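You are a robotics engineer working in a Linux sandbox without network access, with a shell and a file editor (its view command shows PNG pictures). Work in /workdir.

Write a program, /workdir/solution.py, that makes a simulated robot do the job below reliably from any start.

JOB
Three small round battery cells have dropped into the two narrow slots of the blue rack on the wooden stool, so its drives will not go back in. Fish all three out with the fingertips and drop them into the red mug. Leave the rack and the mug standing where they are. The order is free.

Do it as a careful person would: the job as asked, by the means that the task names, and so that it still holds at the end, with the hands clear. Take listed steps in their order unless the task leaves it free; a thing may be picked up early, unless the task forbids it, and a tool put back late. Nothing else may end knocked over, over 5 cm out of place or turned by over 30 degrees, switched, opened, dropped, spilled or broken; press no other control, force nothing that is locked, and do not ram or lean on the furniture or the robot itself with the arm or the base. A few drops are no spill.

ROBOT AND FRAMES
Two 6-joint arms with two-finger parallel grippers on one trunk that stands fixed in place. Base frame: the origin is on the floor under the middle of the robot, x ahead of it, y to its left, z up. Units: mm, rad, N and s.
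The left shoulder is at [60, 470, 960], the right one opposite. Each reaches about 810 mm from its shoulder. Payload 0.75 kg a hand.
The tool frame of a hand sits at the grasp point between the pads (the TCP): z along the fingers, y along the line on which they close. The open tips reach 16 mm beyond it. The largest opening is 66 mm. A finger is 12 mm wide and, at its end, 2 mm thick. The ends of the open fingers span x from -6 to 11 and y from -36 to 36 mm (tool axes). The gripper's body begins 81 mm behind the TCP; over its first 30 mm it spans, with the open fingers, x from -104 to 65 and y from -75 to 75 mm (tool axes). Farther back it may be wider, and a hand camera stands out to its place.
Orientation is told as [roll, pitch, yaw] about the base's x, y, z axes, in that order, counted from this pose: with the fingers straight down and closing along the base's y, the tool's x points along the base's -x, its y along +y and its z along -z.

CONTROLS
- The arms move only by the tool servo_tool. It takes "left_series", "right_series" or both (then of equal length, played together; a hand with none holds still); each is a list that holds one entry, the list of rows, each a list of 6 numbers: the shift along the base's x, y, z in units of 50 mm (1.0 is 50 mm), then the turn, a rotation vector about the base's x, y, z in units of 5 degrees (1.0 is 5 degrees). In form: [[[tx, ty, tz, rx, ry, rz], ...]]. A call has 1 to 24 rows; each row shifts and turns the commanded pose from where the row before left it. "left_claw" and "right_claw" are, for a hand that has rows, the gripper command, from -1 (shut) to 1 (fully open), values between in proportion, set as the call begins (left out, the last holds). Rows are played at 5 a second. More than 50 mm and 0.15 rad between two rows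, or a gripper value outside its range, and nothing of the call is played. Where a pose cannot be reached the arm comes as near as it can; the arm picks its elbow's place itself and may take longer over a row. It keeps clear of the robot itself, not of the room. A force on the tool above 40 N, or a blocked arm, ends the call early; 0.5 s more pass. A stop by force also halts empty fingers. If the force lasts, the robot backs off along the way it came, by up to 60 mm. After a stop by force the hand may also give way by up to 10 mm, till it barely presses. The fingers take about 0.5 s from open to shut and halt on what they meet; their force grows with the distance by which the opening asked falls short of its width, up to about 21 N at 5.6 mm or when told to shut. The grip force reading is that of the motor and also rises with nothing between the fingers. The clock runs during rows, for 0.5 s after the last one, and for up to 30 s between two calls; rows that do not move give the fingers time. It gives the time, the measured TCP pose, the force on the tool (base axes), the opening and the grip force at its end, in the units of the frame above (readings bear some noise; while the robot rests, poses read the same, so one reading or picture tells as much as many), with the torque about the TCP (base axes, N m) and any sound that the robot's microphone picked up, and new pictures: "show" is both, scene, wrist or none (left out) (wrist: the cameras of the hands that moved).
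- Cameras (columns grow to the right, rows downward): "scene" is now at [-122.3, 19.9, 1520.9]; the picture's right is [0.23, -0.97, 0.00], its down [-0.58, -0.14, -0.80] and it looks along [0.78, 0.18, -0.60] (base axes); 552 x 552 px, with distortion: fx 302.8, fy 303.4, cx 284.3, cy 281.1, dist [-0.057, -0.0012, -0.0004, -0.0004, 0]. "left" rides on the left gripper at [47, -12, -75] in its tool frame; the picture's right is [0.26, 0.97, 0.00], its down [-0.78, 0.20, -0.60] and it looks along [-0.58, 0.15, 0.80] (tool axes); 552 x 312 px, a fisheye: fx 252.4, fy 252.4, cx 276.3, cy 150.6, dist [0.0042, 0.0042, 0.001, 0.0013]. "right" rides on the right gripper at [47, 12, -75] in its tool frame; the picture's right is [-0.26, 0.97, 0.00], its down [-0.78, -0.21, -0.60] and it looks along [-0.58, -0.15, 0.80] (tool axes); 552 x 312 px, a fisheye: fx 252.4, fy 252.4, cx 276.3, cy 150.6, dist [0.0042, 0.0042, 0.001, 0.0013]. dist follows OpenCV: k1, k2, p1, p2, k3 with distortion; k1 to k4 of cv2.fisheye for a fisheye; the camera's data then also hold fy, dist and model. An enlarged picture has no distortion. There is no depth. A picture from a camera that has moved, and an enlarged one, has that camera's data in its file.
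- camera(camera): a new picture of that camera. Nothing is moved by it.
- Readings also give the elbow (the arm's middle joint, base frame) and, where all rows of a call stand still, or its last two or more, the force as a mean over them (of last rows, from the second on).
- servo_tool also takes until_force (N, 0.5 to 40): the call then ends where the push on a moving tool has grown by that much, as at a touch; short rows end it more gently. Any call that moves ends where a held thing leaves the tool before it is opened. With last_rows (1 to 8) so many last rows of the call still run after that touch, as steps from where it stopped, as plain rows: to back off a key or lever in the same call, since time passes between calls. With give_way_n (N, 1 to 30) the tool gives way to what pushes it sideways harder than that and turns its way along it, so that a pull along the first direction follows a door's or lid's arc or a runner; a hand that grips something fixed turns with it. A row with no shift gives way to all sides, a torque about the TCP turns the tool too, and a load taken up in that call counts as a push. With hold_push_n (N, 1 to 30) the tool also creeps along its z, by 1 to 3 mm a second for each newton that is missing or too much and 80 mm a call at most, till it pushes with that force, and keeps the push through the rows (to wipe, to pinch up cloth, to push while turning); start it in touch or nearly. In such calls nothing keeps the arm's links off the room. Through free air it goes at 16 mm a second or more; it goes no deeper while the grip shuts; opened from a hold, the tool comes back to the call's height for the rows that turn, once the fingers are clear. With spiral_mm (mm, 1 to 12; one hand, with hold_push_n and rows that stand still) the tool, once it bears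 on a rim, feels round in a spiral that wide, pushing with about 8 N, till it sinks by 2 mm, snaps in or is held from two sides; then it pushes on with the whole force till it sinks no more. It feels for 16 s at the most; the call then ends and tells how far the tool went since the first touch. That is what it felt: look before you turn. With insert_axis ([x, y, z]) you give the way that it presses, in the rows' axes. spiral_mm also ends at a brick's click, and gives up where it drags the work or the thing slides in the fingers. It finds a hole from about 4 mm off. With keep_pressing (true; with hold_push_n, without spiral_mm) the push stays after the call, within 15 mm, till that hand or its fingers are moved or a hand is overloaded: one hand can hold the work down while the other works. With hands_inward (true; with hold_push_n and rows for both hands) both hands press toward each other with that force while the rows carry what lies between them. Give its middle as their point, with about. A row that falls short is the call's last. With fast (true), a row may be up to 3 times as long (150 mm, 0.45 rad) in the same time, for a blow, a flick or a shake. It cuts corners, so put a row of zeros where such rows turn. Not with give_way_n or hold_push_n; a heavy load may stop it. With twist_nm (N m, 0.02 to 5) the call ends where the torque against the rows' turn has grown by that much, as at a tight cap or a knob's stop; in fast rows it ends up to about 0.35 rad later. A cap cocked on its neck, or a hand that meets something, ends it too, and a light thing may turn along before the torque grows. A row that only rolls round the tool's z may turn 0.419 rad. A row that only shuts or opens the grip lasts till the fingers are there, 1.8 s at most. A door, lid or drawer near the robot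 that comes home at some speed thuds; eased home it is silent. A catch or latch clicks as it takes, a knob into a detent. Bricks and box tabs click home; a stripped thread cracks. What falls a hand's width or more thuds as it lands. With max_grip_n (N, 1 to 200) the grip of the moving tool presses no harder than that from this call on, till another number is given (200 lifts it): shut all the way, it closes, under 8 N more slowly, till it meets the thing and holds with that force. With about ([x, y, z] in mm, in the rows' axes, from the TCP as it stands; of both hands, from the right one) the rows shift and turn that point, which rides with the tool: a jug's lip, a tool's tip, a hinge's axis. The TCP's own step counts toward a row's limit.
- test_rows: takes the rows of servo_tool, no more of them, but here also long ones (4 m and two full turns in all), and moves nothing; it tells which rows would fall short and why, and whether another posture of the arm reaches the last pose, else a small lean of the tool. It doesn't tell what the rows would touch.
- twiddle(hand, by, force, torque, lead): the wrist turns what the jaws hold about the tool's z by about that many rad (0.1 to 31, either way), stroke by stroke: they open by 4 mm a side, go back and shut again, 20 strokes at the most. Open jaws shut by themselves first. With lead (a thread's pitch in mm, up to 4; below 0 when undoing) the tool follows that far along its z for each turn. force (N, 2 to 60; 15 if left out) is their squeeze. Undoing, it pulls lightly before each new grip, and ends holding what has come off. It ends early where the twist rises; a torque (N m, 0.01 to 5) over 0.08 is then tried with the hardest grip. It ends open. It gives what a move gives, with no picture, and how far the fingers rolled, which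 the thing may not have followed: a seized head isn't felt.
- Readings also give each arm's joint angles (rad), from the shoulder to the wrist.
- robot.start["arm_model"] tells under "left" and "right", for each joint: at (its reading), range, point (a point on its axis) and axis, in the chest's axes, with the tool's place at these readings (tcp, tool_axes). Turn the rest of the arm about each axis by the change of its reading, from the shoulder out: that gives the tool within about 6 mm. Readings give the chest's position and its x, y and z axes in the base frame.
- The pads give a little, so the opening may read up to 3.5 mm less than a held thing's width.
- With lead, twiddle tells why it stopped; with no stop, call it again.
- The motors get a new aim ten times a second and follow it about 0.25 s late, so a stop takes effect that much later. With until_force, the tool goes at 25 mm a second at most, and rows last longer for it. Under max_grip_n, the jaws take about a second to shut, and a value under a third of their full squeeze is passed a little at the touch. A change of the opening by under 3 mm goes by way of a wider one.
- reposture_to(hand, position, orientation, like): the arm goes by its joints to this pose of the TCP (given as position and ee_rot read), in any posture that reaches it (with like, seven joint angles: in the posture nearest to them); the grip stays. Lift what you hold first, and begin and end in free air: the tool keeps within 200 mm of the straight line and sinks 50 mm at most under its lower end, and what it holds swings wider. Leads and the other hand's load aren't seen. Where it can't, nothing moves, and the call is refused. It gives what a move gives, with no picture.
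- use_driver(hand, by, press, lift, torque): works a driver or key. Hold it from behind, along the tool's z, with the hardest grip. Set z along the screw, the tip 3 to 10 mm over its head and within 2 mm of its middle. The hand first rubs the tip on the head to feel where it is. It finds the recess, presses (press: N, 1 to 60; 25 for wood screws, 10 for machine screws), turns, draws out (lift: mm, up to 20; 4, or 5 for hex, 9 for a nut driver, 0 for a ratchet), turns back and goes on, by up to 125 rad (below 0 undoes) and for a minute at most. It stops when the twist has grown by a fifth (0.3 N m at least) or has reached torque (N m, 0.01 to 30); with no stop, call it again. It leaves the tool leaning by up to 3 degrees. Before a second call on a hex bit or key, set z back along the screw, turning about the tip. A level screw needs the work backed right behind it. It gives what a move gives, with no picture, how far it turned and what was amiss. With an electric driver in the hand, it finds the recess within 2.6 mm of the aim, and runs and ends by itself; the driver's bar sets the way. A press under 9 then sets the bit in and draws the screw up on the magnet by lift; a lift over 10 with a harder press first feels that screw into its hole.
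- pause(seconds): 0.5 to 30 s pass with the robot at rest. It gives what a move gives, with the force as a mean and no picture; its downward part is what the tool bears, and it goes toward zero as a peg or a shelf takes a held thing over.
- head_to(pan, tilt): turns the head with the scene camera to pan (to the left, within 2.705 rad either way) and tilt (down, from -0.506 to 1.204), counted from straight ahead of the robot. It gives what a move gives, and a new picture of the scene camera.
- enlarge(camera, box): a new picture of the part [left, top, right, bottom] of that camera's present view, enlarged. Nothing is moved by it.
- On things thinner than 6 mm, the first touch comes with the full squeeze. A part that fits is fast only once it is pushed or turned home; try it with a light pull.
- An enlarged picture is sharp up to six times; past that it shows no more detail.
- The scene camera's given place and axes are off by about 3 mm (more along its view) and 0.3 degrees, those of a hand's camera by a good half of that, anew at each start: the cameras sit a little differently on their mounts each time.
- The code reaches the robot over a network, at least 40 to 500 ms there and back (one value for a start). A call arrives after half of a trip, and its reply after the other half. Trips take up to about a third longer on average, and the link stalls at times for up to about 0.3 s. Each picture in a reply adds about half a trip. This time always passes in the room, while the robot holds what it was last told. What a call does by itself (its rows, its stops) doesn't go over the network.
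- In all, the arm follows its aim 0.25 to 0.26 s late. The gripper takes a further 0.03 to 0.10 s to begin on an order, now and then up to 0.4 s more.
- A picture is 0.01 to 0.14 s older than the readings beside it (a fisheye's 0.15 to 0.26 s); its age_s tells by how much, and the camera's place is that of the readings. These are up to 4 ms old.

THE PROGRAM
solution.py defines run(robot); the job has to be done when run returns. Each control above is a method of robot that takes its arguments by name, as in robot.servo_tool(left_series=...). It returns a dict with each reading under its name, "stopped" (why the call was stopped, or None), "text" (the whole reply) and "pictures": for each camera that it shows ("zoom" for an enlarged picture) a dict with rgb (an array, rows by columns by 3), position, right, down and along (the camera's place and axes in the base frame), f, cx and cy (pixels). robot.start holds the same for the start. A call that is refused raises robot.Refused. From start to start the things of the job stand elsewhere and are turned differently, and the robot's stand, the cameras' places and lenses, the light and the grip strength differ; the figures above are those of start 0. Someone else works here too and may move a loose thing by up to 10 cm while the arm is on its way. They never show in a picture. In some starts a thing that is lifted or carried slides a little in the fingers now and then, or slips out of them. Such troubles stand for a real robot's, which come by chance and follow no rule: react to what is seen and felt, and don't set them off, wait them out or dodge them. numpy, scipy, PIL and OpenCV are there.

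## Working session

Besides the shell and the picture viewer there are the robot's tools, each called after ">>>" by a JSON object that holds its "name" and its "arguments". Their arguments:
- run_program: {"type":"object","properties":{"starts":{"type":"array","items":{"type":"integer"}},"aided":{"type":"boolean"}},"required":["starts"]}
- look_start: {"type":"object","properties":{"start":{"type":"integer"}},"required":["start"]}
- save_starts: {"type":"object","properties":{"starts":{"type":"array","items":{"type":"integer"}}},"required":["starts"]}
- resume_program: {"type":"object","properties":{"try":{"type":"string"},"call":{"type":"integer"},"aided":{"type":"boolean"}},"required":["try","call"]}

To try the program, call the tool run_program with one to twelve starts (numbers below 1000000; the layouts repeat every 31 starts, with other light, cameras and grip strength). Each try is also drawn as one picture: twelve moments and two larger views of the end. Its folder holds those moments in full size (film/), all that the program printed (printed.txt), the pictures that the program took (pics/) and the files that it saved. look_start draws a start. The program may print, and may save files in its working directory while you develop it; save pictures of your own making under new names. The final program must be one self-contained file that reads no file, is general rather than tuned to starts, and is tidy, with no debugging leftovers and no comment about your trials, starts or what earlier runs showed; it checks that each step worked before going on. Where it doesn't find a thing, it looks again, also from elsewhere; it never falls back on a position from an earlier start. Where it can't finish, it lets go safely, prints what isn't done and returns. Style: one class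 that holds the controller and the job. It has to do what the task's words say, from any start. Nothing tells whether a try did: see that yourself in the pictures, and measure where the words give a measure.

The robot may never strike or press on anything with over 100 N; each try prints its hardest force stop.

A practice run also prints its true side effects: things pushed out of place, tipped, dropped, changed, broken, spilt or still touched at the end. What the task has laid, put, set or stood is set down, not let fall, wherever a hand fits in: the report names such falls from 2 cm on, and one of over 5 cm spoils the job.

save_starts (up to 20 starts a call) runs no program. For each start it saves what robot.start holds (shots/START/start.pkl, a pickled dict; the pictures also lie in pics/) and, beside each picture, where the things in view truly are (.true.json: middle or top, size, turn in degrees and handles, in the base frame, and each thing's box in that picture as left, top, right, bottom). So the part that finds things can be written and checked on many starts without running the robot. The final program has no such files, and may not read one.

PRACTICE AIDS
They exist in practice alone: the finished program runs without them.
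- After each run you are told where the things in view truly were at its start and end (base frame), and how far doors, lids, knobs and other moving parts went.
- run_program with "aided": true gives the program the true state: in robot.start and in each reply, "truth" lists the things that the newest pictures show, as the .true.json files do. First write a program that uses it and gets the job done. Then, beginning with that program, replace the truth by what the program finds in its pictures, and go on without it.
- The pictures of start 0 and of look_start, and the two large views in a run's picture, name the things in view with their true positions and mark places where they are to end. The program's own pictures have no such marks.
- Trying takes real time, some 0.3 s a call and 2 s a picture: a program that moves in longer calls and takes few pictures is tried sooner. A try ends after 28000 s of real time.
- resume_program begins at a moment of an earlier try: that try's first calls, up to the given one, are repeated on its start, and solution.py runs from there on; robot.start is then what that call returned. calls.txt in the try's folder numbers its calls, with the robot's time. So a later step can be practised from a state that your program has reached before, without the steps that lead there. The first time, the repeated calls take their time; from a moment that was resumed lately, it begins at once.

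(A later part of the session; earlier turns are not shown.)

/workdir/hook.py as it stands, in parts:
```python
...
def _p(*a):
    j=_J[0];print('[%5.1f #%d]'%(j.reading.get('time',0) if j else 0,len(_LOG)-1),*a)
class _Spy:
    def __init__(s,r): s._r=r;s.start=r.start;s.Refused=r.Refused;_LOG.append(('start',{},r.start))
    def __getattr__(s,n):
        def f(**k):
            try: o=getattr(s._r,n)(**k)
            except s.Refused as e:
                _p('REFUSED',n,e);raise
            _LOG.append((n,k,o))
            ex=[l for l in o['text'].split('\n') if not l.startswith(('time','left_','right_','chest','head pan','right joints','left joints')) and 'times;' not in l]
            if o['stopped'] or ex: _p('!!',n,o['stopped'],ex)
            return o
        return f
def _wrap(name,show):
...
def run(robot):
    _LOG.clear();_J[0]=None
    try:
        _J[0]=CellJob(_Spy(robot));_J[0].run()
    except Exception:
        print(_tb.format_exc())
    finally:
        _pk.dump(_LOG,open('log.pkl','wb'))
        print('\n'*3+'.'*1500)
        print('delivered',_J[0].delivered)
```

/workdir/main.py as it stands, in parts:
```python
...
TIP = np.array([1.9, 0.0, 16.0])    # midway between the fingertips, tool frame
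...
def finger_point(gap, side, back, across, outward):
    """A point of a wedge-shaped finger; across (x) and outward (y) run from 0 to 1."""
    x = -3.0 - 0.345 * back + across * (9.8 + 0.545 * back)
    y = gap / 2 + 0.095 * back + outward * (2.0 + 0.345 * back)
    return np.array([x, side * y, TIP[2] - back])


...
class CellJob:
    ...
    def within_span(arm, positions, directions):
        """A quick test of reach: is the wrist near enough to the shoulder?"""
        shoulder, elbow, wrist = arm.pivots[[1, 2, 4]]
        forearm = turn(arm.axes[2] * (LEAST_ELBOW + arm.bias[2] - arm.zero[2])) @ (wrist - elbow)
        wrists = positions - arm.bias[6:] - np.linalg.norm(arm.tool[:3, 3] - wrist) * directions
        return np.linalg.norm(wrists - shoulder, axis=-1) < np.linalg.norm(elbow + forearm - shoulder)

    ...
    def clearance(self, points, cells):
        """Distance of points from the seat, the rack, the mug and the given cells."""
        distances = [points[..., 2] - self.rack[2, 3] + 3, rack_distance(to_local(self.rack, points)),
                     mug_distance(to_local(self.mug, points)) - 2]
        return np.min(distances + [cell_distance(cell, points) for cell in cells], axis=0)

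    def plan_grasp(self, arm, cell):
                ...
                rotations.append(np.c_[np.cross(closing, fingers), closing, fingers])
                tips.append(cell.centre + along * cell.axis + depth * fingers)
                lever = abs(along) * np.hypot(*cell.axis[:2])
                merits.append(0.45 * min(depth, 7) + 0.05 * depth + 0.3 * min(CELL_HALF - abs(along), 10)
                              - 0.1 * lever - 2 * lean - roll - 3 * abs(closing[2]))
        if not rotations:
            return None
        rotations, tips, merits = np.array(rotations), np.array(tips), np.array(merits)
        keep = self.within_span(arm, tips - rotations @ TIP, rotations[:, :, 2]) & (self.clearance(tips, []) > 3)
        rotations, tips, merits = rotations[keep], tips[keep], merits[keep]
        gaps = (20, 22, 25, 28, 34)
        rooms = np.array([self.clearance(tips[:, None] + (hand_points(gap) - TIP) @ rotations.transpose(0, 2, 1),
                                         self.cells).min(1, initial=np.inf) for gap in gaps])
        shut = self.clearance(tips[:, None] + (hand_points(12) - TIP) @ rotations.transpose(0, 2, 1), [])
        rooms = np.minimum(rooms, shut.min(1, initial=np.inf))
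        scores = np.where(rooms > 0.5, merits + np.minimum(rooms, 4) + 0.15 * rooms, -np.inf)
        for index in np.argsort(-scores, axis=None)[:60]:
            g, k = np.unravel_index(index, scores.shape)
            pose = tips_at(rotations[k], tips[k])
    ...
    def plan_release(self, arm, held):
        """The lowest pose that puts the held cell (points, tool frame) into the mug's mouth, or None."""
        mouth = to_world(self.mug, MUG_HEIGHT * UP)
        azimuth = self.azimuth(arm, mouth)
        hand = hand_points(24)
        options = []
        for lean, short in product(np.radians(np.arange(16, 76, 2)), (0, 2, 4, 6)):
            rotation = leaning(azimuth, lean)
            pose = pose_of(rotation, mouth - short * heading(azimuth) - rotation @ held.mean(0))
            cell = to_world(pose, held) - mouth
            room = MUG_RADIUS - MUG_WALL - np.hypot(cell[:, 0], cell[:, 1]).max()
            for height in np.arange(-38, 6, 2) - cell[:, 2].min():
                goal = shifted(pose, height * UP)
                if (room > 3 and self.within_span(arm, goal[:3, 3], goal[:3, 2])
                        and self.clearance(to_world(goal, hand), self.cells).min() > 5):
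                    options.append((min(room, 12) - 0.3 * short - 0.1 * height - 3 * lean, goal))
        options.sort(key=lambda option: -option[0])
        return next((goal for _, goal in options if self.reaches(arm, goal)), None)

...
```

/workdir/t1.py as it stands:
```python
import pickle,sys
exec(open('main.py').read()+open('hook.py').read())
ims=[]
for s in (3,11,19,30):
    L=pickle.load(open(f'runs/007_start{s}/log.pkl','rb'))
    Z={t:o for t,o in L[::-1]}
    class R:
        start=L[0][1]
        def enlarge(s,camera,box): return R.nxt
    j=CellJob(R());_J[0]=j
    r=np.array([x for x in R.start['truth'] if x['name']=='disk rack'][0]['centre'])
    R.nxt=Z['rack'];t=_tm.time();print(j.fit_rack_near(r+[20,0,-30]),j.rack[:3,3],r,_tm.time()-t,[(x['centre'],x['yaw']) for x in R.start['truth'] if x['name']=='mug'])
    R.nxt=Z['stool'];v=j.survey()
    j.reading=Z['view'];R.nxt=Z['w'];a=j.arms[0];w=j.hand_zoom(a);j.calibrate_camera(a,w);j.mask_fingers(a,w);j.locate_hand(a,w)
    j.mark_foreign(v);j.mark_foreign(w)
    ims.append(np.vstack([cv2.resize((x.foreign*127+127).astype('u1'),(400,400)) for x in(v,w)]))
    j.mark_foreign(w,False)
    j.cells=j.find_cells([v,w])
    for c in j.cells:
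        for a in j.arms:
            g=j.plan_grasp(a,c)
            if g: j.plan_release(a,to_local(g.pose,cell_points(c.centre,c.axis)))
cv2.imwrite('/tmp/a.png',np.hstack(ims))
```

View /workdir/runs/009_start3/film.png

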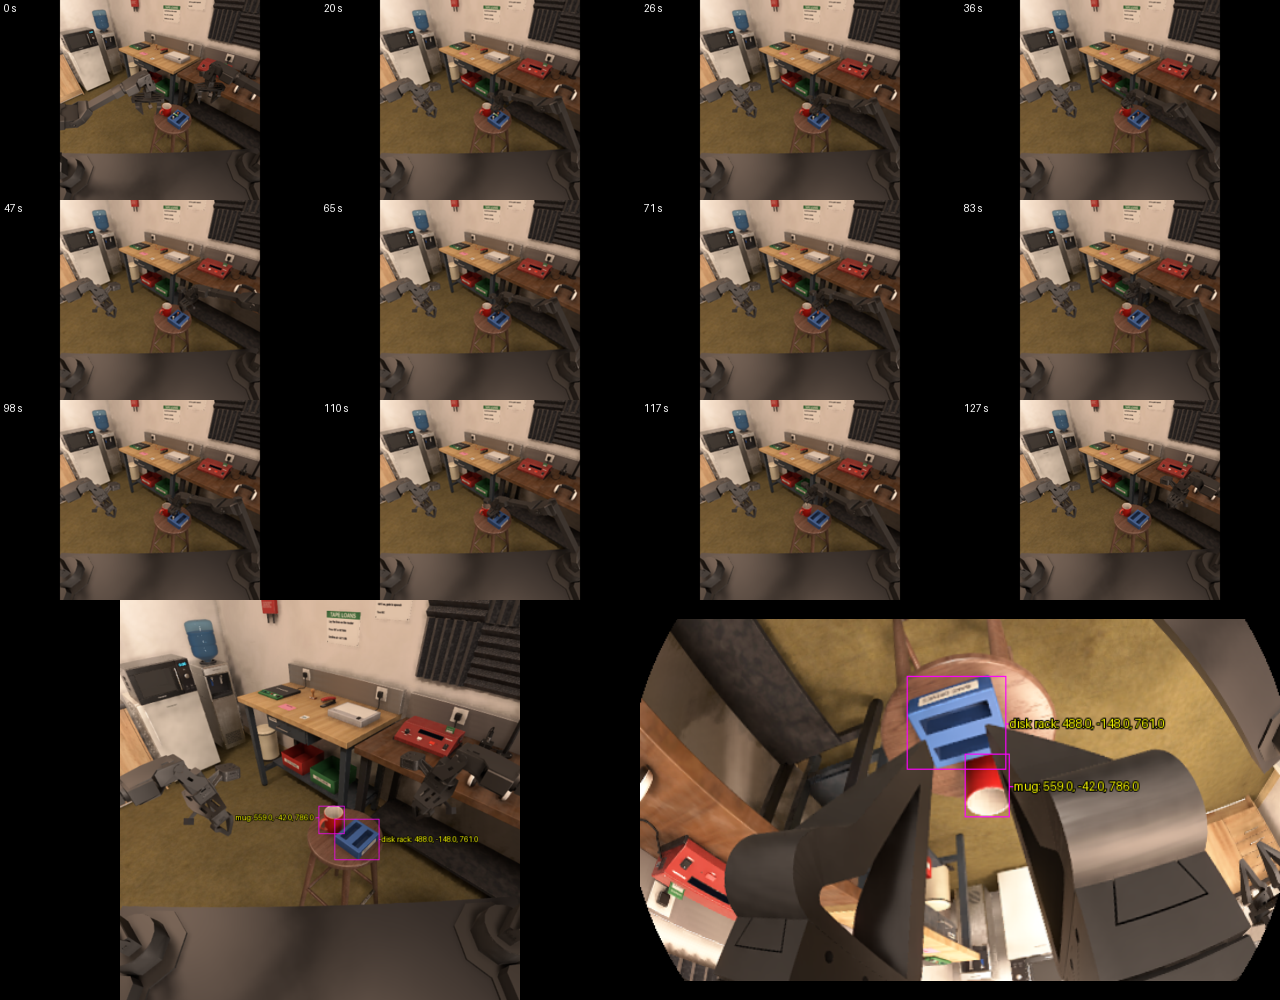

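```bash
cd /workdir && python3 - <<'E'
s=open('main.py').read()
s=s.replace("product(np.radians(np.arange(16, 76, 2)), (0, 2, 4, 6))","product(np.radians(np.arange(16, 76, 2)), range(0, 21, 2))")
old=s[s.index("        keep = self.within_span(arm, tips - rotations @ TIP"):s.index("        gaps = (20, 22, 25, 28, 34)")]
new='''        ends = np.array([finger_point(22, side, *station) for side in (-1, 1)
                         for station in product((0, 12), (0, 1), (1,))])
        rough = self.clearance(tips[:, None] + (ends - TIP) @ rotations.transpose(0, 2, 1), self.cells).min(1)
        rough[~self.within_span(arm, tips - rotations @ TIP, rotations[:, :, 2])] = -np.inf
        keep = np.argsort(-merits - np.minimum(rough, 4))[:1200]
        rotations, tips, merits = rotations[keep], tips[keep], merits[keep]
'''
s=s.replace(old,new)
open('main.py','w').write(s)
h=open('hook.py').read()
h=h.replace("            if o['stopped'] or ex: _p('!!',n,o['stopped'],ex)\n","""            if o['stopped'] or ex: _p('!!',n,o['stopped'],ex)
            if o.get('truth') and o.get('pictures'): _truth(o['truth'])
""")
h=h.replace("class _Spy:","""_T=[]
def _truth(T):
    new=[]
    for t in T:
        c=np.array(t['centre'],float)
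        if not any(n==t['name'] and np.linalg.norm(c-d)<2.5 for n,d in _T):
            _T.append((t['name'],c));new.append('%s %s yaw %s tilt %s'%(t['name'].split()[-1],c,t.get('yaw'),t.get('tilt')))
    if new: _p('TRUTH',' | '.join(new))
class _Spy:""").replace("_LOG.clear();","_LOG.clear();_T.clear();")
open('hook.py','w').write(h)
E
cat main.py hook.py > solution.py; python3 t1.py | grep plan_ | cut -c1-200 | grep -v left
```

```text
[  8.7 #-1] plan_grasp right tips [ 0.3 31.6 42.1] lean 8 z [0.01, 0.14, -0.99] y [-1.0, 0.01, -0.0] gap 22 room 4.6 score 10.9 (1.1s)
[  8.7 #-1] plan_release right tips-mug [ 5.8  4.7 91.3] cell-mug [ 0.  0. 98.] lean 48 (0.8s)
[  8.7 #-1] plan_grasp right tips [-30.2  31.9  37.8] lean 16 z [0.04, 0.27, -0.96] y [-0.99, 0.16, 0.0] gap 22 room 3.8 score 10.3 (1.1s)
[  8.7 #-1] plan_release right tips-mug [ 0.9  0.7 89.5] cell-mug [ 0.   0.  82.1] lean 22 (1.1s)
[  8.7 #-1] plan_grasp right tips [30.4 33.2 37.9] lean 20 z [-0.06, 0.34, -0.94] y [-0.99, -0.17, 0.0] gap 22 room 3.8 score 9.8 (1.1s)
[  8.7 #-1] plan_release right tips-mug [ 1.7  1.3 89.2] cell-mug [ 0.   0.  81.7] lean 22 (1.2s)
[  7.3 #-1] plan_grasp right tips [ 0.2 31.9 42.2] lean 12 z [0.01, 0.21, -0.98] y [-1.0, -0.0, -0.01] gap 22 room 4.5 score 10.8 (1.1s)
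[  7.3 #-1] plan_release right tips-mug [ 6.1  5.4 94.6] cell-mug [  0.    0.  100.4] lean 54 
[  7.3 #-1] plan_grasp right tips [-30.1  32.7  37.9] lean 20 z [0.06, 0.34, -0.94] y [-0.99, 0.17, 0.0] gap 22 room 3.8 score 10.0 (1.1s)
[  7.3 #-1] plan_release right tips-mug [-1.2 -1.1 97.3] cell-mug [ 0.   0.  89.7] lean 50 (0.5s)
[  7.3 #-1] plan_grasp right tips [30.1 32.9 37.9] lean 20 z [-0.06, 0.34, -0.94] y [-0.99, -0.17, 0.0] gap 22 room 3.6 score 9.7 (1.1s)
[  7.3 #-1] plan_release right tips-mug [-1.2 -1.1 97.2] cell-mug [ 0.   0.  89.6] lean 50 (0.5s)
[  7.6 #-1] plan_grasp right tips [-0.1 32.4 45.6] lean 24 z [-0.02, 0.41, -0.91] y [-1.0, -0.0, 0.02] gap 25 room 4.7 score 10.3 (0.8s)
[  7.6 #-1] plan_release right tips-mug [  4.8   4.3 101.6] cell-mug [  0.    0.  104.5] lean 66 
[  7.6 #-1] plan_grasp right tips [-30.1  33.3  38.1] lean 24 z [0.03, 0.41, -0.91] y [-1.0, 0.08, 0.0] gap 20 room 3.1 score 9.2 (0.8s)
[  7.6 #-1] plan_release right tips-mug [-1.4 -1.3 99. ] cell-mug [ 0.   0.  91.1] lean 58 
[  7.6 #-1] plan_grasp right tips [30.6 34.1 42.3] lean 28 z [-0.04, 0.47, -0.88] y [-1.0, -0.09, 0.0] gap 22 room 4.0 score 8.9 (0.8s)
[  7.6 #-1] plan_release right tips-mug [-2.3 -2.  99.4] cell-mug [ 0.   0.  87.5] lean 58 
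[  7.3 #-1] plan_grasp right tips [ 0.3 34.5 43.2] lean 28 z [0.02, 0.47, -0.88] y [-1.0, 0.0, -0.02] gap 22 room 4.6 score 10.3 (0.8s)
[  7.3 #-1] plan_release right tips-mug [  1.   1. 115.] cell-mug [ -5.9  -5.4 118.4] lean 70 
[  7.3 #-1] plan_grasp right tips [-30.1  32.6  40.1] lean 28 z [0.08, 0.46, -0.88] y [-0.99, 0.17, 0.0] gap 22 room 4.2 score 9.0 (0.8s)
[  7.3 #-1] plan_release right tips-mug [ -3.   -2.8 103.6] cell-mug [ 0.   0.  94.6] lean 66 
[  7.3 #-1] plan_grasp right tips [30.1 33.3 40.1] lean 28 z [-0.08, 0.46, -0.88] y [-0.98, -0.18, 0.0] gap 22 room 4.2 score 8.9 (0.8s)
[  7.3 #-1] plan_release right tips-mug [ -3.   -2.8 103.4] cell-mug [ 0.   0.  94.4] lean 66 
```

>>> {"name": "run_program", "arguments": {"starts": [0,1,2,4,5,6,7,8], "aided": true}}

```text
start 0: the program ran to its end; ended at 29 s after 26 calls; force stops 0; side effects: none; picture: runs/010_start0/film.png
truly, at the start (base frame, mm): rechargeable cell middle [530.0, -7.0, 769.0], turned -45.0 degrees; mug middle [606.0, 80.0, 786.0], turned 115.0 degrees; rechargeable cell middle [488.0, 35.0, 769.0], turned -45.0 degrees; rechargeable cell middle [509.0, 14.0, 791.0], turned -45.0 degrees; disk rack middle [488.0, -7.0, 761.0], turned -45.0 degrees
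truly, at the end (base frame, mm): rechargeable cell middle [530.0, -7.0, 769.0], turned -45.0 degrees; mug middle [606.0, 80.0, 786.0], turned 115.0 degrees; rechargeable cell middle [488.0, 35.0, 769.0], turned -45.0 degrees; rechargeable cell middle [613.0, 55.0, 753.0], turned -54.0 degrees; disk rack middle [488.0, -7.0, 761.0], turned -45.0 degrees; bar stool middle [530.0, 35.0, 368.0], turned -45.0 degrees
7.  147.1  96.3] lean 66 err [3.7 0.8 1.1] q [0.75, 1.16, 0.74, 0.05, 0.11, -0.02] F 23 gap 12.8 
[ 27.4 #23] move r tips [ 36.8 147.5  98. ] lean 66 err [2.  1.1 0.8] q [0.76, 1.16, 0.74, 0.01, 0.1, 0.02] F 22 gap 12.8 
[ 27.4 #24] TRUTH cell [613.  65. 840.] yaw -53.0 tilt 48
[ 29.0 #26] grip 22 gap 21.8 force 0.0 
Traceback (most recent call last):
  File "solution.py", line 1003, in run
    _J[0]=CellJob(_Spy(robot));_J[0].run()
                               ~~~~~~~~~^^
  File "solution.py", line 937, in run
    self.withdraw(arm)
    ~~~~~~~~~~~~~^^^^^
  File "solution.py", line 920, in withdraw
    self.move(arm, [back, self.leaned_to_reach(arm, shifted(back, rise * UP - 30 * pose[:3, 2]))], 100)
                          ~~~~~~~~~~~~~~~~~~~~^^^^^^^^^^^^^^^^^^^^^^^^^^^^^^^^^^^^^^^^^^^^^^^^^^
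  File "solution.py", line 853, in leaned_to_reach
    raise RuntimeError(f"the {arm.name} arm does not reach that far")
RuntimeError: the right arm does not reach that far




............................................................................................................................................................................................................................................................................................................................................................................................................................................................................................................................................................................................................................................................................................................................................................................................................................................................................................................................................................................................................................................................................................................................................................................................................................................................................................................................................................................................................................................................................................................................................................
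delivered 1

start 1: the program ran to its end; ended at 25 s after 20 calls; force stops 0; side effects: spare cell is still touched; picture: runs/010_start1/film.png
truly, at the start (base frame, mm): rechargeable cell middle [566.0, -42.0, 769.0], turned -45.0 degrees; mug middle [609.0, 85.0, 786.0], turned -167.0 degrees; rechargeable cell middle [523.0, 0.0, 769.0], turned -45.0 degrees; rechargeable cell middle [544.0, -22.0, 791.0], turned -45.0 degrees; disk rack middle [523.0, -42.0, 761.0], turned -45.0 degrees
truly, at the end (base frame, mm): rechargeable cell middle [566.0, -42.0, 769.0], turned -45.0 degrees; mug middle [609.0, 85.0, 786.0], turned -167.0 degrees; rechargeable cell middle [523.0, 0.0, 769.0], turned -45.0 degrees; rechargeable cell middle [543.0, -22.0, 850.0], turned -45.0 degrees; disk rack middle [523.0, -42.0, 761.0], turned -45.0 degrees; bar stool middle [566.0, 0.0, 368.0], turned -45.0 degrees
0.9 #16] grip 0 gap 12.7 force 24.1 
[ 22.4 #17] move r tips [-0.2 36.7 56.1] lean 24 err [ 2.5 -0.1  5.7] q [0.75, 1.05, 0.74, 0.0, 0.94, -0.04] F 12 gap 12.7 
[ 24.0 #18] move r tips [ -0.5  33.5 101.2] lean 25 err [5.4 0.2 4. ] q [0.75, 0.95, 0.78, -0.0, 0.97, -0.04] F 9 gap 12.7 
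[ 24.0 #19] TRUTH cell [543. -23. 850.] yaw -45.0 tilt 89
[ 24.0 #19] find_mug [623.9  86.3 742.5] yaw 0 box-middle [642.9  86.3 742.5] rel [-20.6 165.2   0. ] 
[ 24.0 #20] locate_hand True share 0.89 n 68 tips [ -0.2  33.7 101.4] bias [-2. -6.  3.  1.  0. -3.] [-2.9 -2.8  0.5] 
[ 24.0 #20] plan_release right none 
Traceback (most recent call last):
  File "solution.py", line 1003, in run
    _J[0]=CellJob(_Spy(robot));_J[0].run()
                               ~~~~~~~~~^^
  File "solution.py", line 936, in run
    self.carry(arm, held)
    ~~~~~~~~~~^^^^^^^^^^^
  File "solution.py", line 905, in carry
    raise RuntimeError("the mug is out of reach")
RuntimeError: the mug is out of reach




............................................................................................................................................................................................................................................................................................................................................................................................................................................................................................................................................................................................................................................................................................................................................................................................................................................................................................................................................................................................................................................................................................................................................................................................................................................................................................................................................................................................................................................................................................................................................................
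delivered 0

start 2: the program ran to its end; ended at 101 s after 72 calls; force stops 0; side effects: none; picture: runs/010_start2/film.png
truly, at the start (base frame, mm): rechargeable cell middle [566.0, -113.0, 769.0], turned -45.0 degrees; mug middle [621.0, -1.0, 786.0], turned 11.0 degrees; rechargeable cell middle [523.0, -71.0, 769.0], turned -45.0 degrees; rechargeable cell middle [544.0, -92.0, 791.0], turned -45.0 degrees; disk rack middle [523.0, -113.0, 761.0], turned -45.0 degrees
truly, at the end (base frame, mm): mug middle [622.0, -1.0, 786.0], turned 11.0 degrees; rechargeable cell middle [612.0, -5.0, 755.0], turned 94.0 degrees; disk rack middle [523.0, -113.0, 761.0], turned -45.0 degrees
 #64] TRUTH cell [522. -71. 871.] yaw -45.0 tilt 1
[ 88.0 #64] find_mug [599.8  -3.3 738.3] yaw 10 box-middle [618.5  -0.  738.3] rel [-20.1 134.5   0. ] 
[ 88.0 #65] locate_hand True share 0.96 n 82 tips [-31.   32.2 136.8] bias [  3.  -8.   3.  -2.  15. -29.] [-1.4 -1.3 -3.5] 
[ 88.0 #65] plan_release right tips-mug [ 0.4  0.4 91.3] cell-mug [ 0.   0.  85.8] lean 40 
[ 91.7 #66] move r tips [-19.  135.9 138. ] lean 40 err [ 0.8 -1.   2.3] q [0.71, 0.98, 0.71, 0.0, 0.74, 0.03] F 13 gap 12.7 
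[ 93.5 #67] move r tips [-19.1 133.7  90.2] lean 40 err [ 1.7 -1.  -0. ] q [0.71, 1.03, 0.78, 0.01, 0.64, 0.03] F 10 gap 12.7 
[ 93.5 #68] TRUTH cell [603.  -5. 822.] yaw -50.0 tilt 27
[ 95.6 #70] grip 22 gap 21.7 force 0.1 
[ 98.0 #71] move r tips [-22.8  93.5 175.8] lean 40 err [-1.8  0.9 -0.1] q [0.71, 0.73, 1.05, -0.0, 0.66, 0.03] F 27 gap 21.7 
[100.7 #72] move r tips [ -52.3 -258.9  322. ] lean 13 err [ -1.1   1.1 -10.2] q [0.72, -0.27, 1.82, 0.01, 1.36, 0.02] F 15 gap 21.7 



............................................................................................................................................................................................................................................................................................................................................................................................................................................................................................................................................................................................................................................................................................................................................................................................................................................................................................................................................................................................................................................................................................................................................................................................................................................................................................................................................................................................................................................................................................................................................................
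delivered 3

start 4: the program ran to its end; ended at 30 s after 25 calls; force stops 0; side effects: none; picture: runs/010_start4/film.png
truly, at the start (base frame, mm): rechargeable cell middle [530.0, -7.0, 769.0], turned -45.0 degrees; mug middle [603.0, 96.0, 786.0], turned 61.0 degrees; rechargeable cell middle [488.0, 35.0, 769.0], turned -45.0 degrees; rechargeable cell middle [509.0, 14.0, 791.0], turned -45.0 degrees; disk rack middle [488.0, -7.0, 761.0], turned -45.0 degrees
truly, at the end (base frame, mm): rechargeable cell middle [530.0, -7.0, 769.0], turned -45.0 degrees; mug middle [603.0, 96.0, 786.0], turned 61.0 degrees; rechargeable cell middle [488.0, 35.0, 769.0], turned -45.0 degrees; rechargeable cell middle [599.0, 80.0, 753.0], turned -47.0 degrees; disk rack middle [488.0, -7.0, 761.0], turned -45.0 degrees; bar stool middle [530.0, 35.0, 368.0], turned -45.0 degrees
 143.6 121.7] lean 65 err [7.8 0.2 0.6] q [0.78, 1.11, 0.75, 0.05, 0.18, -0.02] F 30 gap 12.7 
[ 27.3 #22] move r tips [ 13.4 147.5 100.3] lean 66 err [-0.7 -0.3  1.1] q [0.78, 1.17, 0.72, 0.03, 0.13, 0.0] F 12 gap 12.7 
[ 27.3 #23] TRUTH cell [595.  82. 841.] yaw -53.0 tilt 48
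[ 29.9 #25] grip 22 gap 21.6 force 0.1 
Traceback (most recent call last):
  File "solution.py", line 1003, in run
    _J[0]=CellJob(_Spy(robot));_J[0].run()
                               ~~~~~~~~~^^
  File "solution.py", line 937, in run
    self.withdraw(arm)
    ~~~~~~~~~~~~~^^^^^
  File "solution.py", line 920, in withdraw
    self.move(arm, [back, self.leaned_to_reach(arm, shifted(back, rise * UP - 30 * pose[:3, 2]))], 100)
                          ~~~~~~~~~~~~~~~~~~~~^^^^^^^^^^^^^^^^^^^^^^^^^^^^^^^^^^^^^^^^^^^^^^^^^^
  File "solution.py", line 853, in leaned_to_reach
    raise RuntimeError(f"the {arm.name} arm does not reach that far")
RuntimeError: the right arm does not reach that far




............................................................................................................................................................................................................................................................................................................................................................................................................................................................................................................................................................................................................................................................................................................................................................................................................................................................................................................................................................................................................................................................................................................................................................................................................................................................................................................................................................................................................................................................................................................................................................
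delivered 1

start 5: the program ran to its end; ended at 32 s after 25 calls; force stops 0; side effects: none; picture: runs/010_start5/film.png
truly, at the start (base frame, mm): rechargeable cell middle [601.0, -78.0, 769.0], turned -45.0 degrees; mug middle [600.0, 73.0, 786.0], turned -47.0 degrees; rechargeable cell middle [559.0, -35.0, 769.0], turned -45.0 degrees; rechargeable cell middle [579.0, -57.0, 791.0], turned -45.0 degrees; disk rack middle [559.0, -78.0, 761.0], turned -45.0 degrees
truly, at the end (base frame, mm): rechargeable cell middle [601.0, -78.0, 769.0], turned -45.0 degrees; mug middle [600.0, 73.0, 786.0], turned -47.0 degrees; rechargeable cell middle [559.0, -35.0, 769.0], turned -45.0 degrees; rechargeable cell middle [588.0, 92.0, 753.0], turned -55.0 degrees; disk rack middle [559.0, -78.0, 761.0], turned -45.0 degrees; bar stool middle [601.0, -35.0, 368.0], turned -45.0 degrees
.6 144.4 120.1] lean 63 err [ 5.4 -0.6  0.9] q [0.79, 1.1, 0.74, 0.04, 0.2, 0.03] F 28 gap 12.6 
[ 29.9 #22] move r tips [-95.4 147.   94.8] lean 64 err [2.8 0.2 2.5] q [0.79, 1.16, 0.71, 0.03, 0.16, 0.05] F 29 gap 12.6 
[ 29.9 #23] TRUTH cell [590.  85. 837.] yaw -51.0 tilt 54
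[ 32.1 #25] grip 22 gap 21.8 force 0.1 
Traceback (most recent call last):
  File "solution.py", line 1003, in run
    _J[0]=CellJob(_Spy(robot));_J[0].run()
                               ~~~~~~~~~^^
  File "solution.py", line 937, in run
    self.withdraw(arm)
    ~~~~~~~~~~~~~^^^^^
  File "solution.py", line 920, in withdraw
    self.move(arm, [back, self.leaned_to_reach(arm, shifted(back, rise * UP - 30 * pose[:3, 2]))], 100)
                          ~~~~~~~~~~~~~~~~~~~~^^^^^^^^^^^^^^^^^^^^^^^^^^^^^^^^^^^^^^^^^^^^^^^^^^
  File "solution.py", line 853, in leaned_to_reach
    raise RuntimeError(f"the {arm.name} arm does not reach that far")
RuntimeError: the right arm does not reach that far




............................................................................................................................................................................................................................................................................................................................................................................................................................................................................................................................................................................................................................................................................................................................................................................................................................................................................................................................................................................................................................................................................................................................................................................................................................................................................................................................................................................................................................................................................................................................................................
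delivered 1

start 6: the program ran to its end; ended at 30 s after 20 calls; force stops 0; side effects: spare cell is still touched; picture: runs/010_start6/film.png
truly, at the start (base frame, mm): rechargeable cell middle [566.0, -42.0, 769.0], turned -45.0 degrees; mug middle [617.0, 88.0, 786.0], turned 126.0 degrees; rechargeable cell middle [523.0, 0.0, 769.0], turned -45.0 degrees; rechargeable cell middle [544.0, -21.0, 791.0], turned -45.0 degrees; disk rack middle [523.0, -42.0, 761.0], turned -45.0 degrees
truly, at the end (base frame, mm): rechargeable cell middle [566.0, -42.0, 769.0], turned -45.0 degrees; mug middle [617.0, 88.0, 786.0], turned 126.0 degrees; rechargeable cell middle [523.0, 0.0, 769.0], turned -45.0 degrees; rechargeable cell middle [544.0, -23.0, 851.0], turned -45.0 degrees; disk rack middle [523.0, -42.0, 761.0], turned -45.0 degrees; bar stool middle [566.0, 0.0, 368.0], turned -45.0 degrees
6] grip 0 gap 12.4 force 32.3 
[ 27.0 #17] move r tips [ 1.2 35.1 58.8] lean 24 err [ 0.1 -0.5  3.2] q [0.74, 1.01, 0.81, 0.04, 0.88, 0.04] F 31 gap 12.4 
[ 28.5 #18] move r tips [  1.2  31.9 100.2] lean 23 err [ 4.4 -0.5  5. ] q [0.74, 0.96, 0.75, 0.04, 1.0, 0.04] F 8 gap 12.4 
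[ 28.5 #19] TRUTH cell [544. -23. 850.] yaw -45.0 tilt 90
[ 28.5 #19] find_mug [631.5  76.3 743.1] yaw 125 box-middle [620.6  91.8 743.1] rel [ -8.4 155.7   0. ] 
[ 28.5 #20] locate_hand True share 0.89 n 71 tips [  1.1  31.9 100.9] bias [  7.   8. -18. -32.  37. -75.] [4.3 3.8 2. ] 
[ 28.5 #20] plan_release right none 
Traceback (most recent call last):
  File "solution.py", line 1003, in run
    _J[0]=CellJob(_Spy(robot));_J[0].run()
                               ~~~~~~~~~^^
  File "solution.py", line 936, in run
    self.carry(arm, held)
    ~~~~~~~~~~^^^^^^^^^^^
  File "solution.py", line 905, in carry
    raise RuntimeError("the mug is out of reach")
RuntimeError: the mug is out of reach




............................................................................................................................................................................................................................................................................................................................................................................................................................................................................................................................................................................................................................................................................................................................................................................................................................................................................................................................................................................................................................................................................................................................................................................................................................................................................................................................................................................................................................................................................................................................................................
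delivered 0

start 7: the program ran to its end; ended at 100 s after 78 calls; force stops 0; side effects: none; picture: runs/010_start7/film.png
truly, at the start (base frame, mm): rechargeable cell middle [530.0, -78.0, 769.0], turned -45.0 degrees; mug middle [560.0, 49.0, 786.0], turned -39.0 degrees; rechargeable cell middle [488.0, -35.0, 769.0], turned -45.0 degrees; rechargeable cell middle [509.0, -57.0, 791.0], turned -45.0 degrees; disk rack middle [488.0, -78.0, 761.0], turned -45.0 degrees
truly, at the end (base frame, mm): mug middle [561.0, 49.0, 786.0], turned -39.0 degrees; disk rack middle [488.0, -78.0, 761.0], turned -45.0 degrees
5.  735.7] rel [-56.4 139.4   0. ] 
[ 86.9 #70] locate_hand True share 0.99 n 76 tips [-27.8  31.9 138.9] bias [ 22.   2.  -2. -49.  -7. -63.] [-3.3  4.9 -3.8] 
[ 86.9 #70] plan_release right tips-mug [ 0.3  0.3 91.6] cell-mug [ 0.   0.  85.5] lean 42 
[ 89.9 #71] move r tips [-58.2 137.1 135.5] lean 41 err [5.3 1.9 2. ] q [0.81, 0.98, 0.73, 0.06, 0.72, 0.06] F 30 gap 12.5 
[ 91.7 #72] move r tips [-52.2 136.3  84. ] lean 41 err [ 7.8 -4.1  3.2] q [0.8, 1.03, 0.79, 0.05, 0.61, 0.05] F 23 gap 12.5 
[ 92.9 #73] move r tips [-55.9 139.3  89.8] lean 42 err [ 1.6 -0.5  1. ] q [0.81, 1.03, 0.78, 0.04, 0.61, 0.07] F 8 gap 12.5 
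[ 92.9 #75] TRUTH cell [548.  60. 822.] yaw -48.0 tilt 30
[ 94.6 #76] grip 22 gap 21.7 force 0.0 
[ 96.9 #77] move r tips [-54.6  98.7 176.3] lean 43 err [-2.2 -1.  -1.1] q [0.81, 0.73, 1.08, 0.05, 0.59, 0.06] F 27 gap 21.7 
[ 99.5 #78] move r tips [  -2.5 -267.8  322.4] lean 14 err [ 1.9  2.1 -8.7] q [0.68, -0.3, 1.85, 0.06, 1.37, 0.04] F 14 gap 21.7 



............................................................................................................................................................................................................................................................................................................................................................................................................................................................................................................................................................................................................................................................................................................................................................................................................................................................................................................................................................................................................................................................................................................................................................................................................................................................................................................................................................................................................................................................................................................................................................
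delivered 3

start 8: the program ran to its end; ended at 93 s after 77 calls; force stops 0; side effects: none; picture: runs/010_start8/film.png
truly, at the start (base frame, mm): rechargeable cell middle [530.0, -78.0, 769.0], turned -45.0 degrees; mug middle [585.0, 52.0, 786.0], turned 20.0 degrees; rechargeable cell middle [488.0, -35.0, 769.0], turned -45.0 degrees; rechargeable cell middle [509.0, -57.0, 791.0], turned -45.0 degrees; disk rack middle [488.0, -78.0, 761.0], turned -45.0 degrees
truly, at the end (base frame, mm): mug middle [585.0, 52.0, 786.0], turned 20.0 degrees; disk rack middle [488.0, -78.0, 761.0], turned -45.0 degrees
.9] q [0.79, 0.87, 0.77, -0.0, 1.29, 0.04] F 9 gap 12.9 
[ 81.0 #69] TRUTH cell [486. -34. 871.] yaw -45.0 tilt 2
[ 81.0 #69] find_mug [565.7  40.6 738. ] yaw 25 box-middle [582.9  48.7 738. ] rel [-31.6 143.8   0. ] 
[ 81.0 #70] locate_hand True share 0.95 n 78 tips [-31.9  32.1 138.2] bias [  2.  -5.  12. -11. -40. -28.] [-8.1 -5.5 -1.9] 
[ 81.0 #70] plan_release right tips-mug [-0.5 -0.5 93.6] cell-mug [ 0.   0.  87.3] lean 44 
[ 84.0 #71] move r tips [-32.6 142.6 141.4] lean 44 err [-0.1  1.1 -0.9] q [0.79, 0.98, 0.72, 0.01, 0.71, 0.03] F 30 gap 12.9 
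[ 85.8 #72] move r tips [-30.1 142.9  94.9] lean 44 err [-0.8 -1.5 -1.1] q [0.78, 1.03, 0.77, 0.01, 0.6, 0.02] F 9 gap 12.9 
[ 87.6 #75] grip 22 gap 21.9 force 0.0 
[ 90.0 #76] move r tips [-30.2  97.8 170.9] lean 44 err [2.1 0.6 1.9] q [0.78, 0.73, 1.1, 0.02, 0.58, 0.02] F 27 gap 21.9 
[ 92.5 #77] move r tips [  -9.1 -258.8  323.8] lean 13 err [  0.9   1.3 -12.4] q [0.72, -0.26, 1.79, 0.01, 1.41, 0.02] F 15 gap 21.9 



............................................................................................................................................................................................................................................................................................................................................................................................................................................................................................................................................................................................................................................................................................................................................................................................................................................................................................................................................................................................................................................................................................................................................................................................................................................................................................................................................................................................................................................................................................................................................................
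delivered 3
```

```bash
cd /workdir && grep -h '!!' runs/010_start*/printed.txt | cut -c1-250 | head; for s in 0 1 2 4 5 6 7 8; do echo == $s; grep -h 'TRUTH' runs/010_start$s/printed.txt | tail -n +2| cut -c1-150; done; python3 - <<'E'
import pickle
L=pickle.load(open('/workdir/runs/010_start0/log.pkl','rb'))
print(L[-1][2]['text']); print(L[-1][2].keys())
print(L[0][2]['arm_model']['right']['range'])
E
```

```text
== 0
[  7.4 #8] TRUTH stool [530.  35. 368.] yaw -45.0 tilt 0
[ 21.0 #19] TRUTH cell [507.  13. 852.] yaw -44.0 tilt 90
[ 27.4 #24] TRUTH cell [613.  65. 840.] yaw -53.0 tilt 48
== 1
[  8.8 #8] TRUTH stool [566.   0. 368.] yaw -45.0 tilt 0
[ 24.0 #19] TRUTH cell [543. -23. 850.] yaw -45.0 tilt 89
== 2
[  8.9 #8] TRUTH stool [566. -71. 368.] yaw -45.0 tilt 0
[ 24.2 #19] TRUTH cell [545. -92. 855.] yaw -45.0 tilt 90
[ 31.2 #24] TRUTH cell [603.  -2. 836.] yaw -61.0 tilt 48
[ 38.9 #29] TRUTH cell [601.   4. 753.] yaw -62.0 tilt 90
[ 57.1 #42] TRUTH cell [ 566. -113.  874.] yaw -45.0 tilt 2
[ 62.5 #46] TRUTH cell [603.  -5. 819.] yaw -45.0 tilt 26
[ 70.1 #51] TRUTH cell [599. -18. 770.] yaw -54.0 tilt 38 | cell [598.  10. 753.] yaw 118.0 tilt 90
[ 88.0 #64] TRUTH cell [522. -71. 871.] yaw -45.0 tilt 1
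[ 93.5 #68] TRUTH cell [603.  -5. 822.] yaw -50.0 tilt 27
== 4
[  8.1 #8] TRUTH stool [530.  35. 368.] yaw -45.0 tilt 0
[ 21.9 #19] TRUTH cell [507.  15. 854.] yaw -45.0 tilt 88
[ 27.3 #23] TRUTH cell [595.  82. 841.] yaw -53.0 tilt 48
== 5
[  8.9 #8] TRUTH stool [601. -35. 368.] yaw -45.0 tilt 0
[ 24.4 #19] TRUTH cell [578. -55. 855.] yaw -44.0 tilt 90
[ 29.9 #23] TRUTH cell [590.  85. 837.] yaw -51.0 tilt 54
== 6
[ 10.5 #8] TRUTH stool [566.   0. 368.] yaw -45.0 tilt 0
[ 28.5 #19] TRUTH cell [544. -23. 850.] yaw -45.0 tilt 90
== 7
[  7.5 #8] TRUTH stool [530. -35. 368.] yaw -45.0 tilt 0
[ 23.2 #21] TRUTH cell [509. -57. 853.] yaw -45.0 tilt 90
[ 28.5 #25] TRUTH cell [547.  60. 839.] yaw -53.0 tilt 49
[ 36.4 #30] TRUTH cell [544.  54. 753.] yaw -18.0 tilt 90
[ 58.4 #47] TRUTH cell [530. -79. 875.] yaw -45.0 tilt 2
[ 63.5 #51] TRUTH cell [549.  57. 821.] yaw -38.0 tilt 28
[ 70.1 #56] TRUTH cell [557.  48. 753.] yaw -51.0 tilt 90 | cell [533.  61. 753.] yaw 162.0 tilt 90
[ 86.9 #69] TRUTH cell [490. -38. 872.] yaw -45.0 tilt 2
[ 92.9 #75] TRUTH cell [548.  60. 822.] yaw -48.0 tilt 30
== 8
[  7.3 #8] TRUTH stool [530. -35. 368.] yaw -45.0 tilt 0
[ 20.9 #20] TRUTH cell [508. -56. 852.] yaw -44.0 tilt 90
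[ 27.0 #25] TRUTH cell [569.  47. 836.] yaw -52.0 tilt 49
[ 33.4 #30] TRUTH cell [571.  46. 753.] yaw -41.0 tilt 90
[ 50.7 #44] TRUTH cell [529. -78. 868.] yaw -45.0 tilt 1
[ 56.0 #48] TRUTH cell [568.  44. 826.] yaw -40.0 tilt 32
[ 62.8 #53] TRUTH cell [560.  52. 753.] yaw -34.0 tilt 90 | cell [574.  44. 753.] yaw -39.0 tilt 90
[ 81.0 #69] TRUTH cell [486. -34. 871.] yaw -45.0 tilt 2
time: 29.0
left_position: [300.1, 259.3, 1058.5]
left_ee_rot: [0.0, -0.176, -0.719]
left_force: [3.4, -2.6, 0.9]
left_mean force: [3.03, -3.18, 0.46]
left_wrist_torque: [0.05, 0.07, 0.02]
left_finger_gap: 66.1
left_grasp_force: 0.1
left_joint angles: [0.721, -0.246, 0.0, 1.852, 0.0, 1.361, 0.0]
left_elbow: [48.0, 480.0, 1265.1]
right_position: [617.4, 54.6, 848.9]
right_ee_rot: [0.078, -1.152, 0.669]
right_force: [16.5, 14.1, -6.3]
right_mean force: [16.26, 14.34, -6.08]
right_wrist_torque: [-0.28, 0.39, 0.0]
right_finger_gap: 21.8
right_grasp_force: 0.0
right_joint angles: [0.756, 1.157, 0.0, 0.738, -0.014, 0.093, 0.049]
right_elbow: [277.2, -265.1, 1025.9]
right joints allow a turn about the tool's z of: [3.142, -3.142]
chest position: [0.1, -0.2, 960.0]
chest axes: [[1.0, 0.0, 0.0], [0.0, 1.0, 0.0], [0.0, 0.0, 1.0]]
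head pan, tilt: [0.23, 0.644]
dict_keys(['stopped', 'text', 'time', 'left_position', 'left_ee_rot', 'left_force', 'left_mean force', 'left_wrist_torque', 'left_finger_gap', 'left_grasp_force', 'left_joint angles', 'left_elbow', 'right_position', 'right_ee_rot', 'right_force', 'right_mean force', 'right_wrist_torque', 'right_finger_gap', 'right_grasp_force', 'right_joint angles', 'right_elbow', "right joints allow a turn about the tool's z of", 'chest position', 'chest axes', 'head pan, tilt', 'truth', 'pictures'])
[[-3.05433, 3.05433], [-1.81514, 1.22173], [0.0, 0.0], [0.03491, 3.10669], [-3.05433, 3.05433], [-1.8326, 2.19911], [-3.05433, 3.05433]]
```

```bash
cd /workdir && ls && wc -l main.py hook.py && grep -n "def " main.py | sed -n 30,90p
```

```text
an1.py
an10.py
an2.py
an3.py
an4.py
an5.py
an6.py
an7.py
an8.py
an9.py
hook.py
kin.py
lib0.py
main.py
mont.py
pics
reach.py
runs
shots
solution.py
start0
t1.py
tr.py
v0.py
  941 main.py
   68 hook.py
 1009 total
263:def fit_outline(view, outline, pose, spread, reaches, tolerance=1.2):
279:        def misses(at):
294:def cast_on_rack(eye, rays):
312:def cell_support(view, centres, axes, rows):
335:def resting_cells(level, states):
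345:    def __init__(self, robot):
356:    def make_arm(self, name):
373:    def forward(arm, joints):
384:    def joints(self, arm):
390:    def pose(self, arm):
394:    def gap(self, arm):
397:    def solve(self, arm, goal, near=None):
411:    def reaches(self, arm, goal):
417:    def within_span(arm, positions, directions):
425:    def azimuth(arm, point):
429:    def learn_pose(self, arm, seen, noise):
441:    def play(self, arm, rows, gap=None):
452:    def grip(self, arm, gap):
455:    def move(self, arm, goals, speed=150, gap=None):
488:    def settle(self, arm, goal, tolerance, speed=60):
496:    def park(self, arm):
512:    def scene_zoom(self, point, radius):
526:    def hand_zoom(self, arm):
534:    def mask_fingers(self, arm, view):
538:    def calibrate_camera(self, arm, view):
548:    def locate_hand(self, arm, view):
558:    def find_rack(self):
573:    def fit_rack_near(self, point):
596:    def find_mug(self, view):
617:    def mug_points(pose):
621:    def off_wood(self, view):
631:    def find_seat(self, view):
647:    def mark_foreign(self, view, with_seat=True):
673:    def rate_cells(self, views, level, states, rows):
685:    def refine_cell(self, views, level, state, freedom):
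697:    def find_cells(self, views):
729:    def foreign_rays(views):
741:    def survey(self):
759:    def look_over_rack(self, arm):
779:    def clearance(self, points, cells):
785:    def plan_grasp(self, arm, cell):
826:    def plan_release(self, arm, held):
845:    def leaned_to_reach(self, arm, pose):
857:    def holding(self, arm):
860:    def pinch(self, grasp):
884:    def carry(self, arm, held):
891:        def above_rim(low):
915:    def withdraw(self, arm):
923:    def run(self):
940:def run(robot):
```

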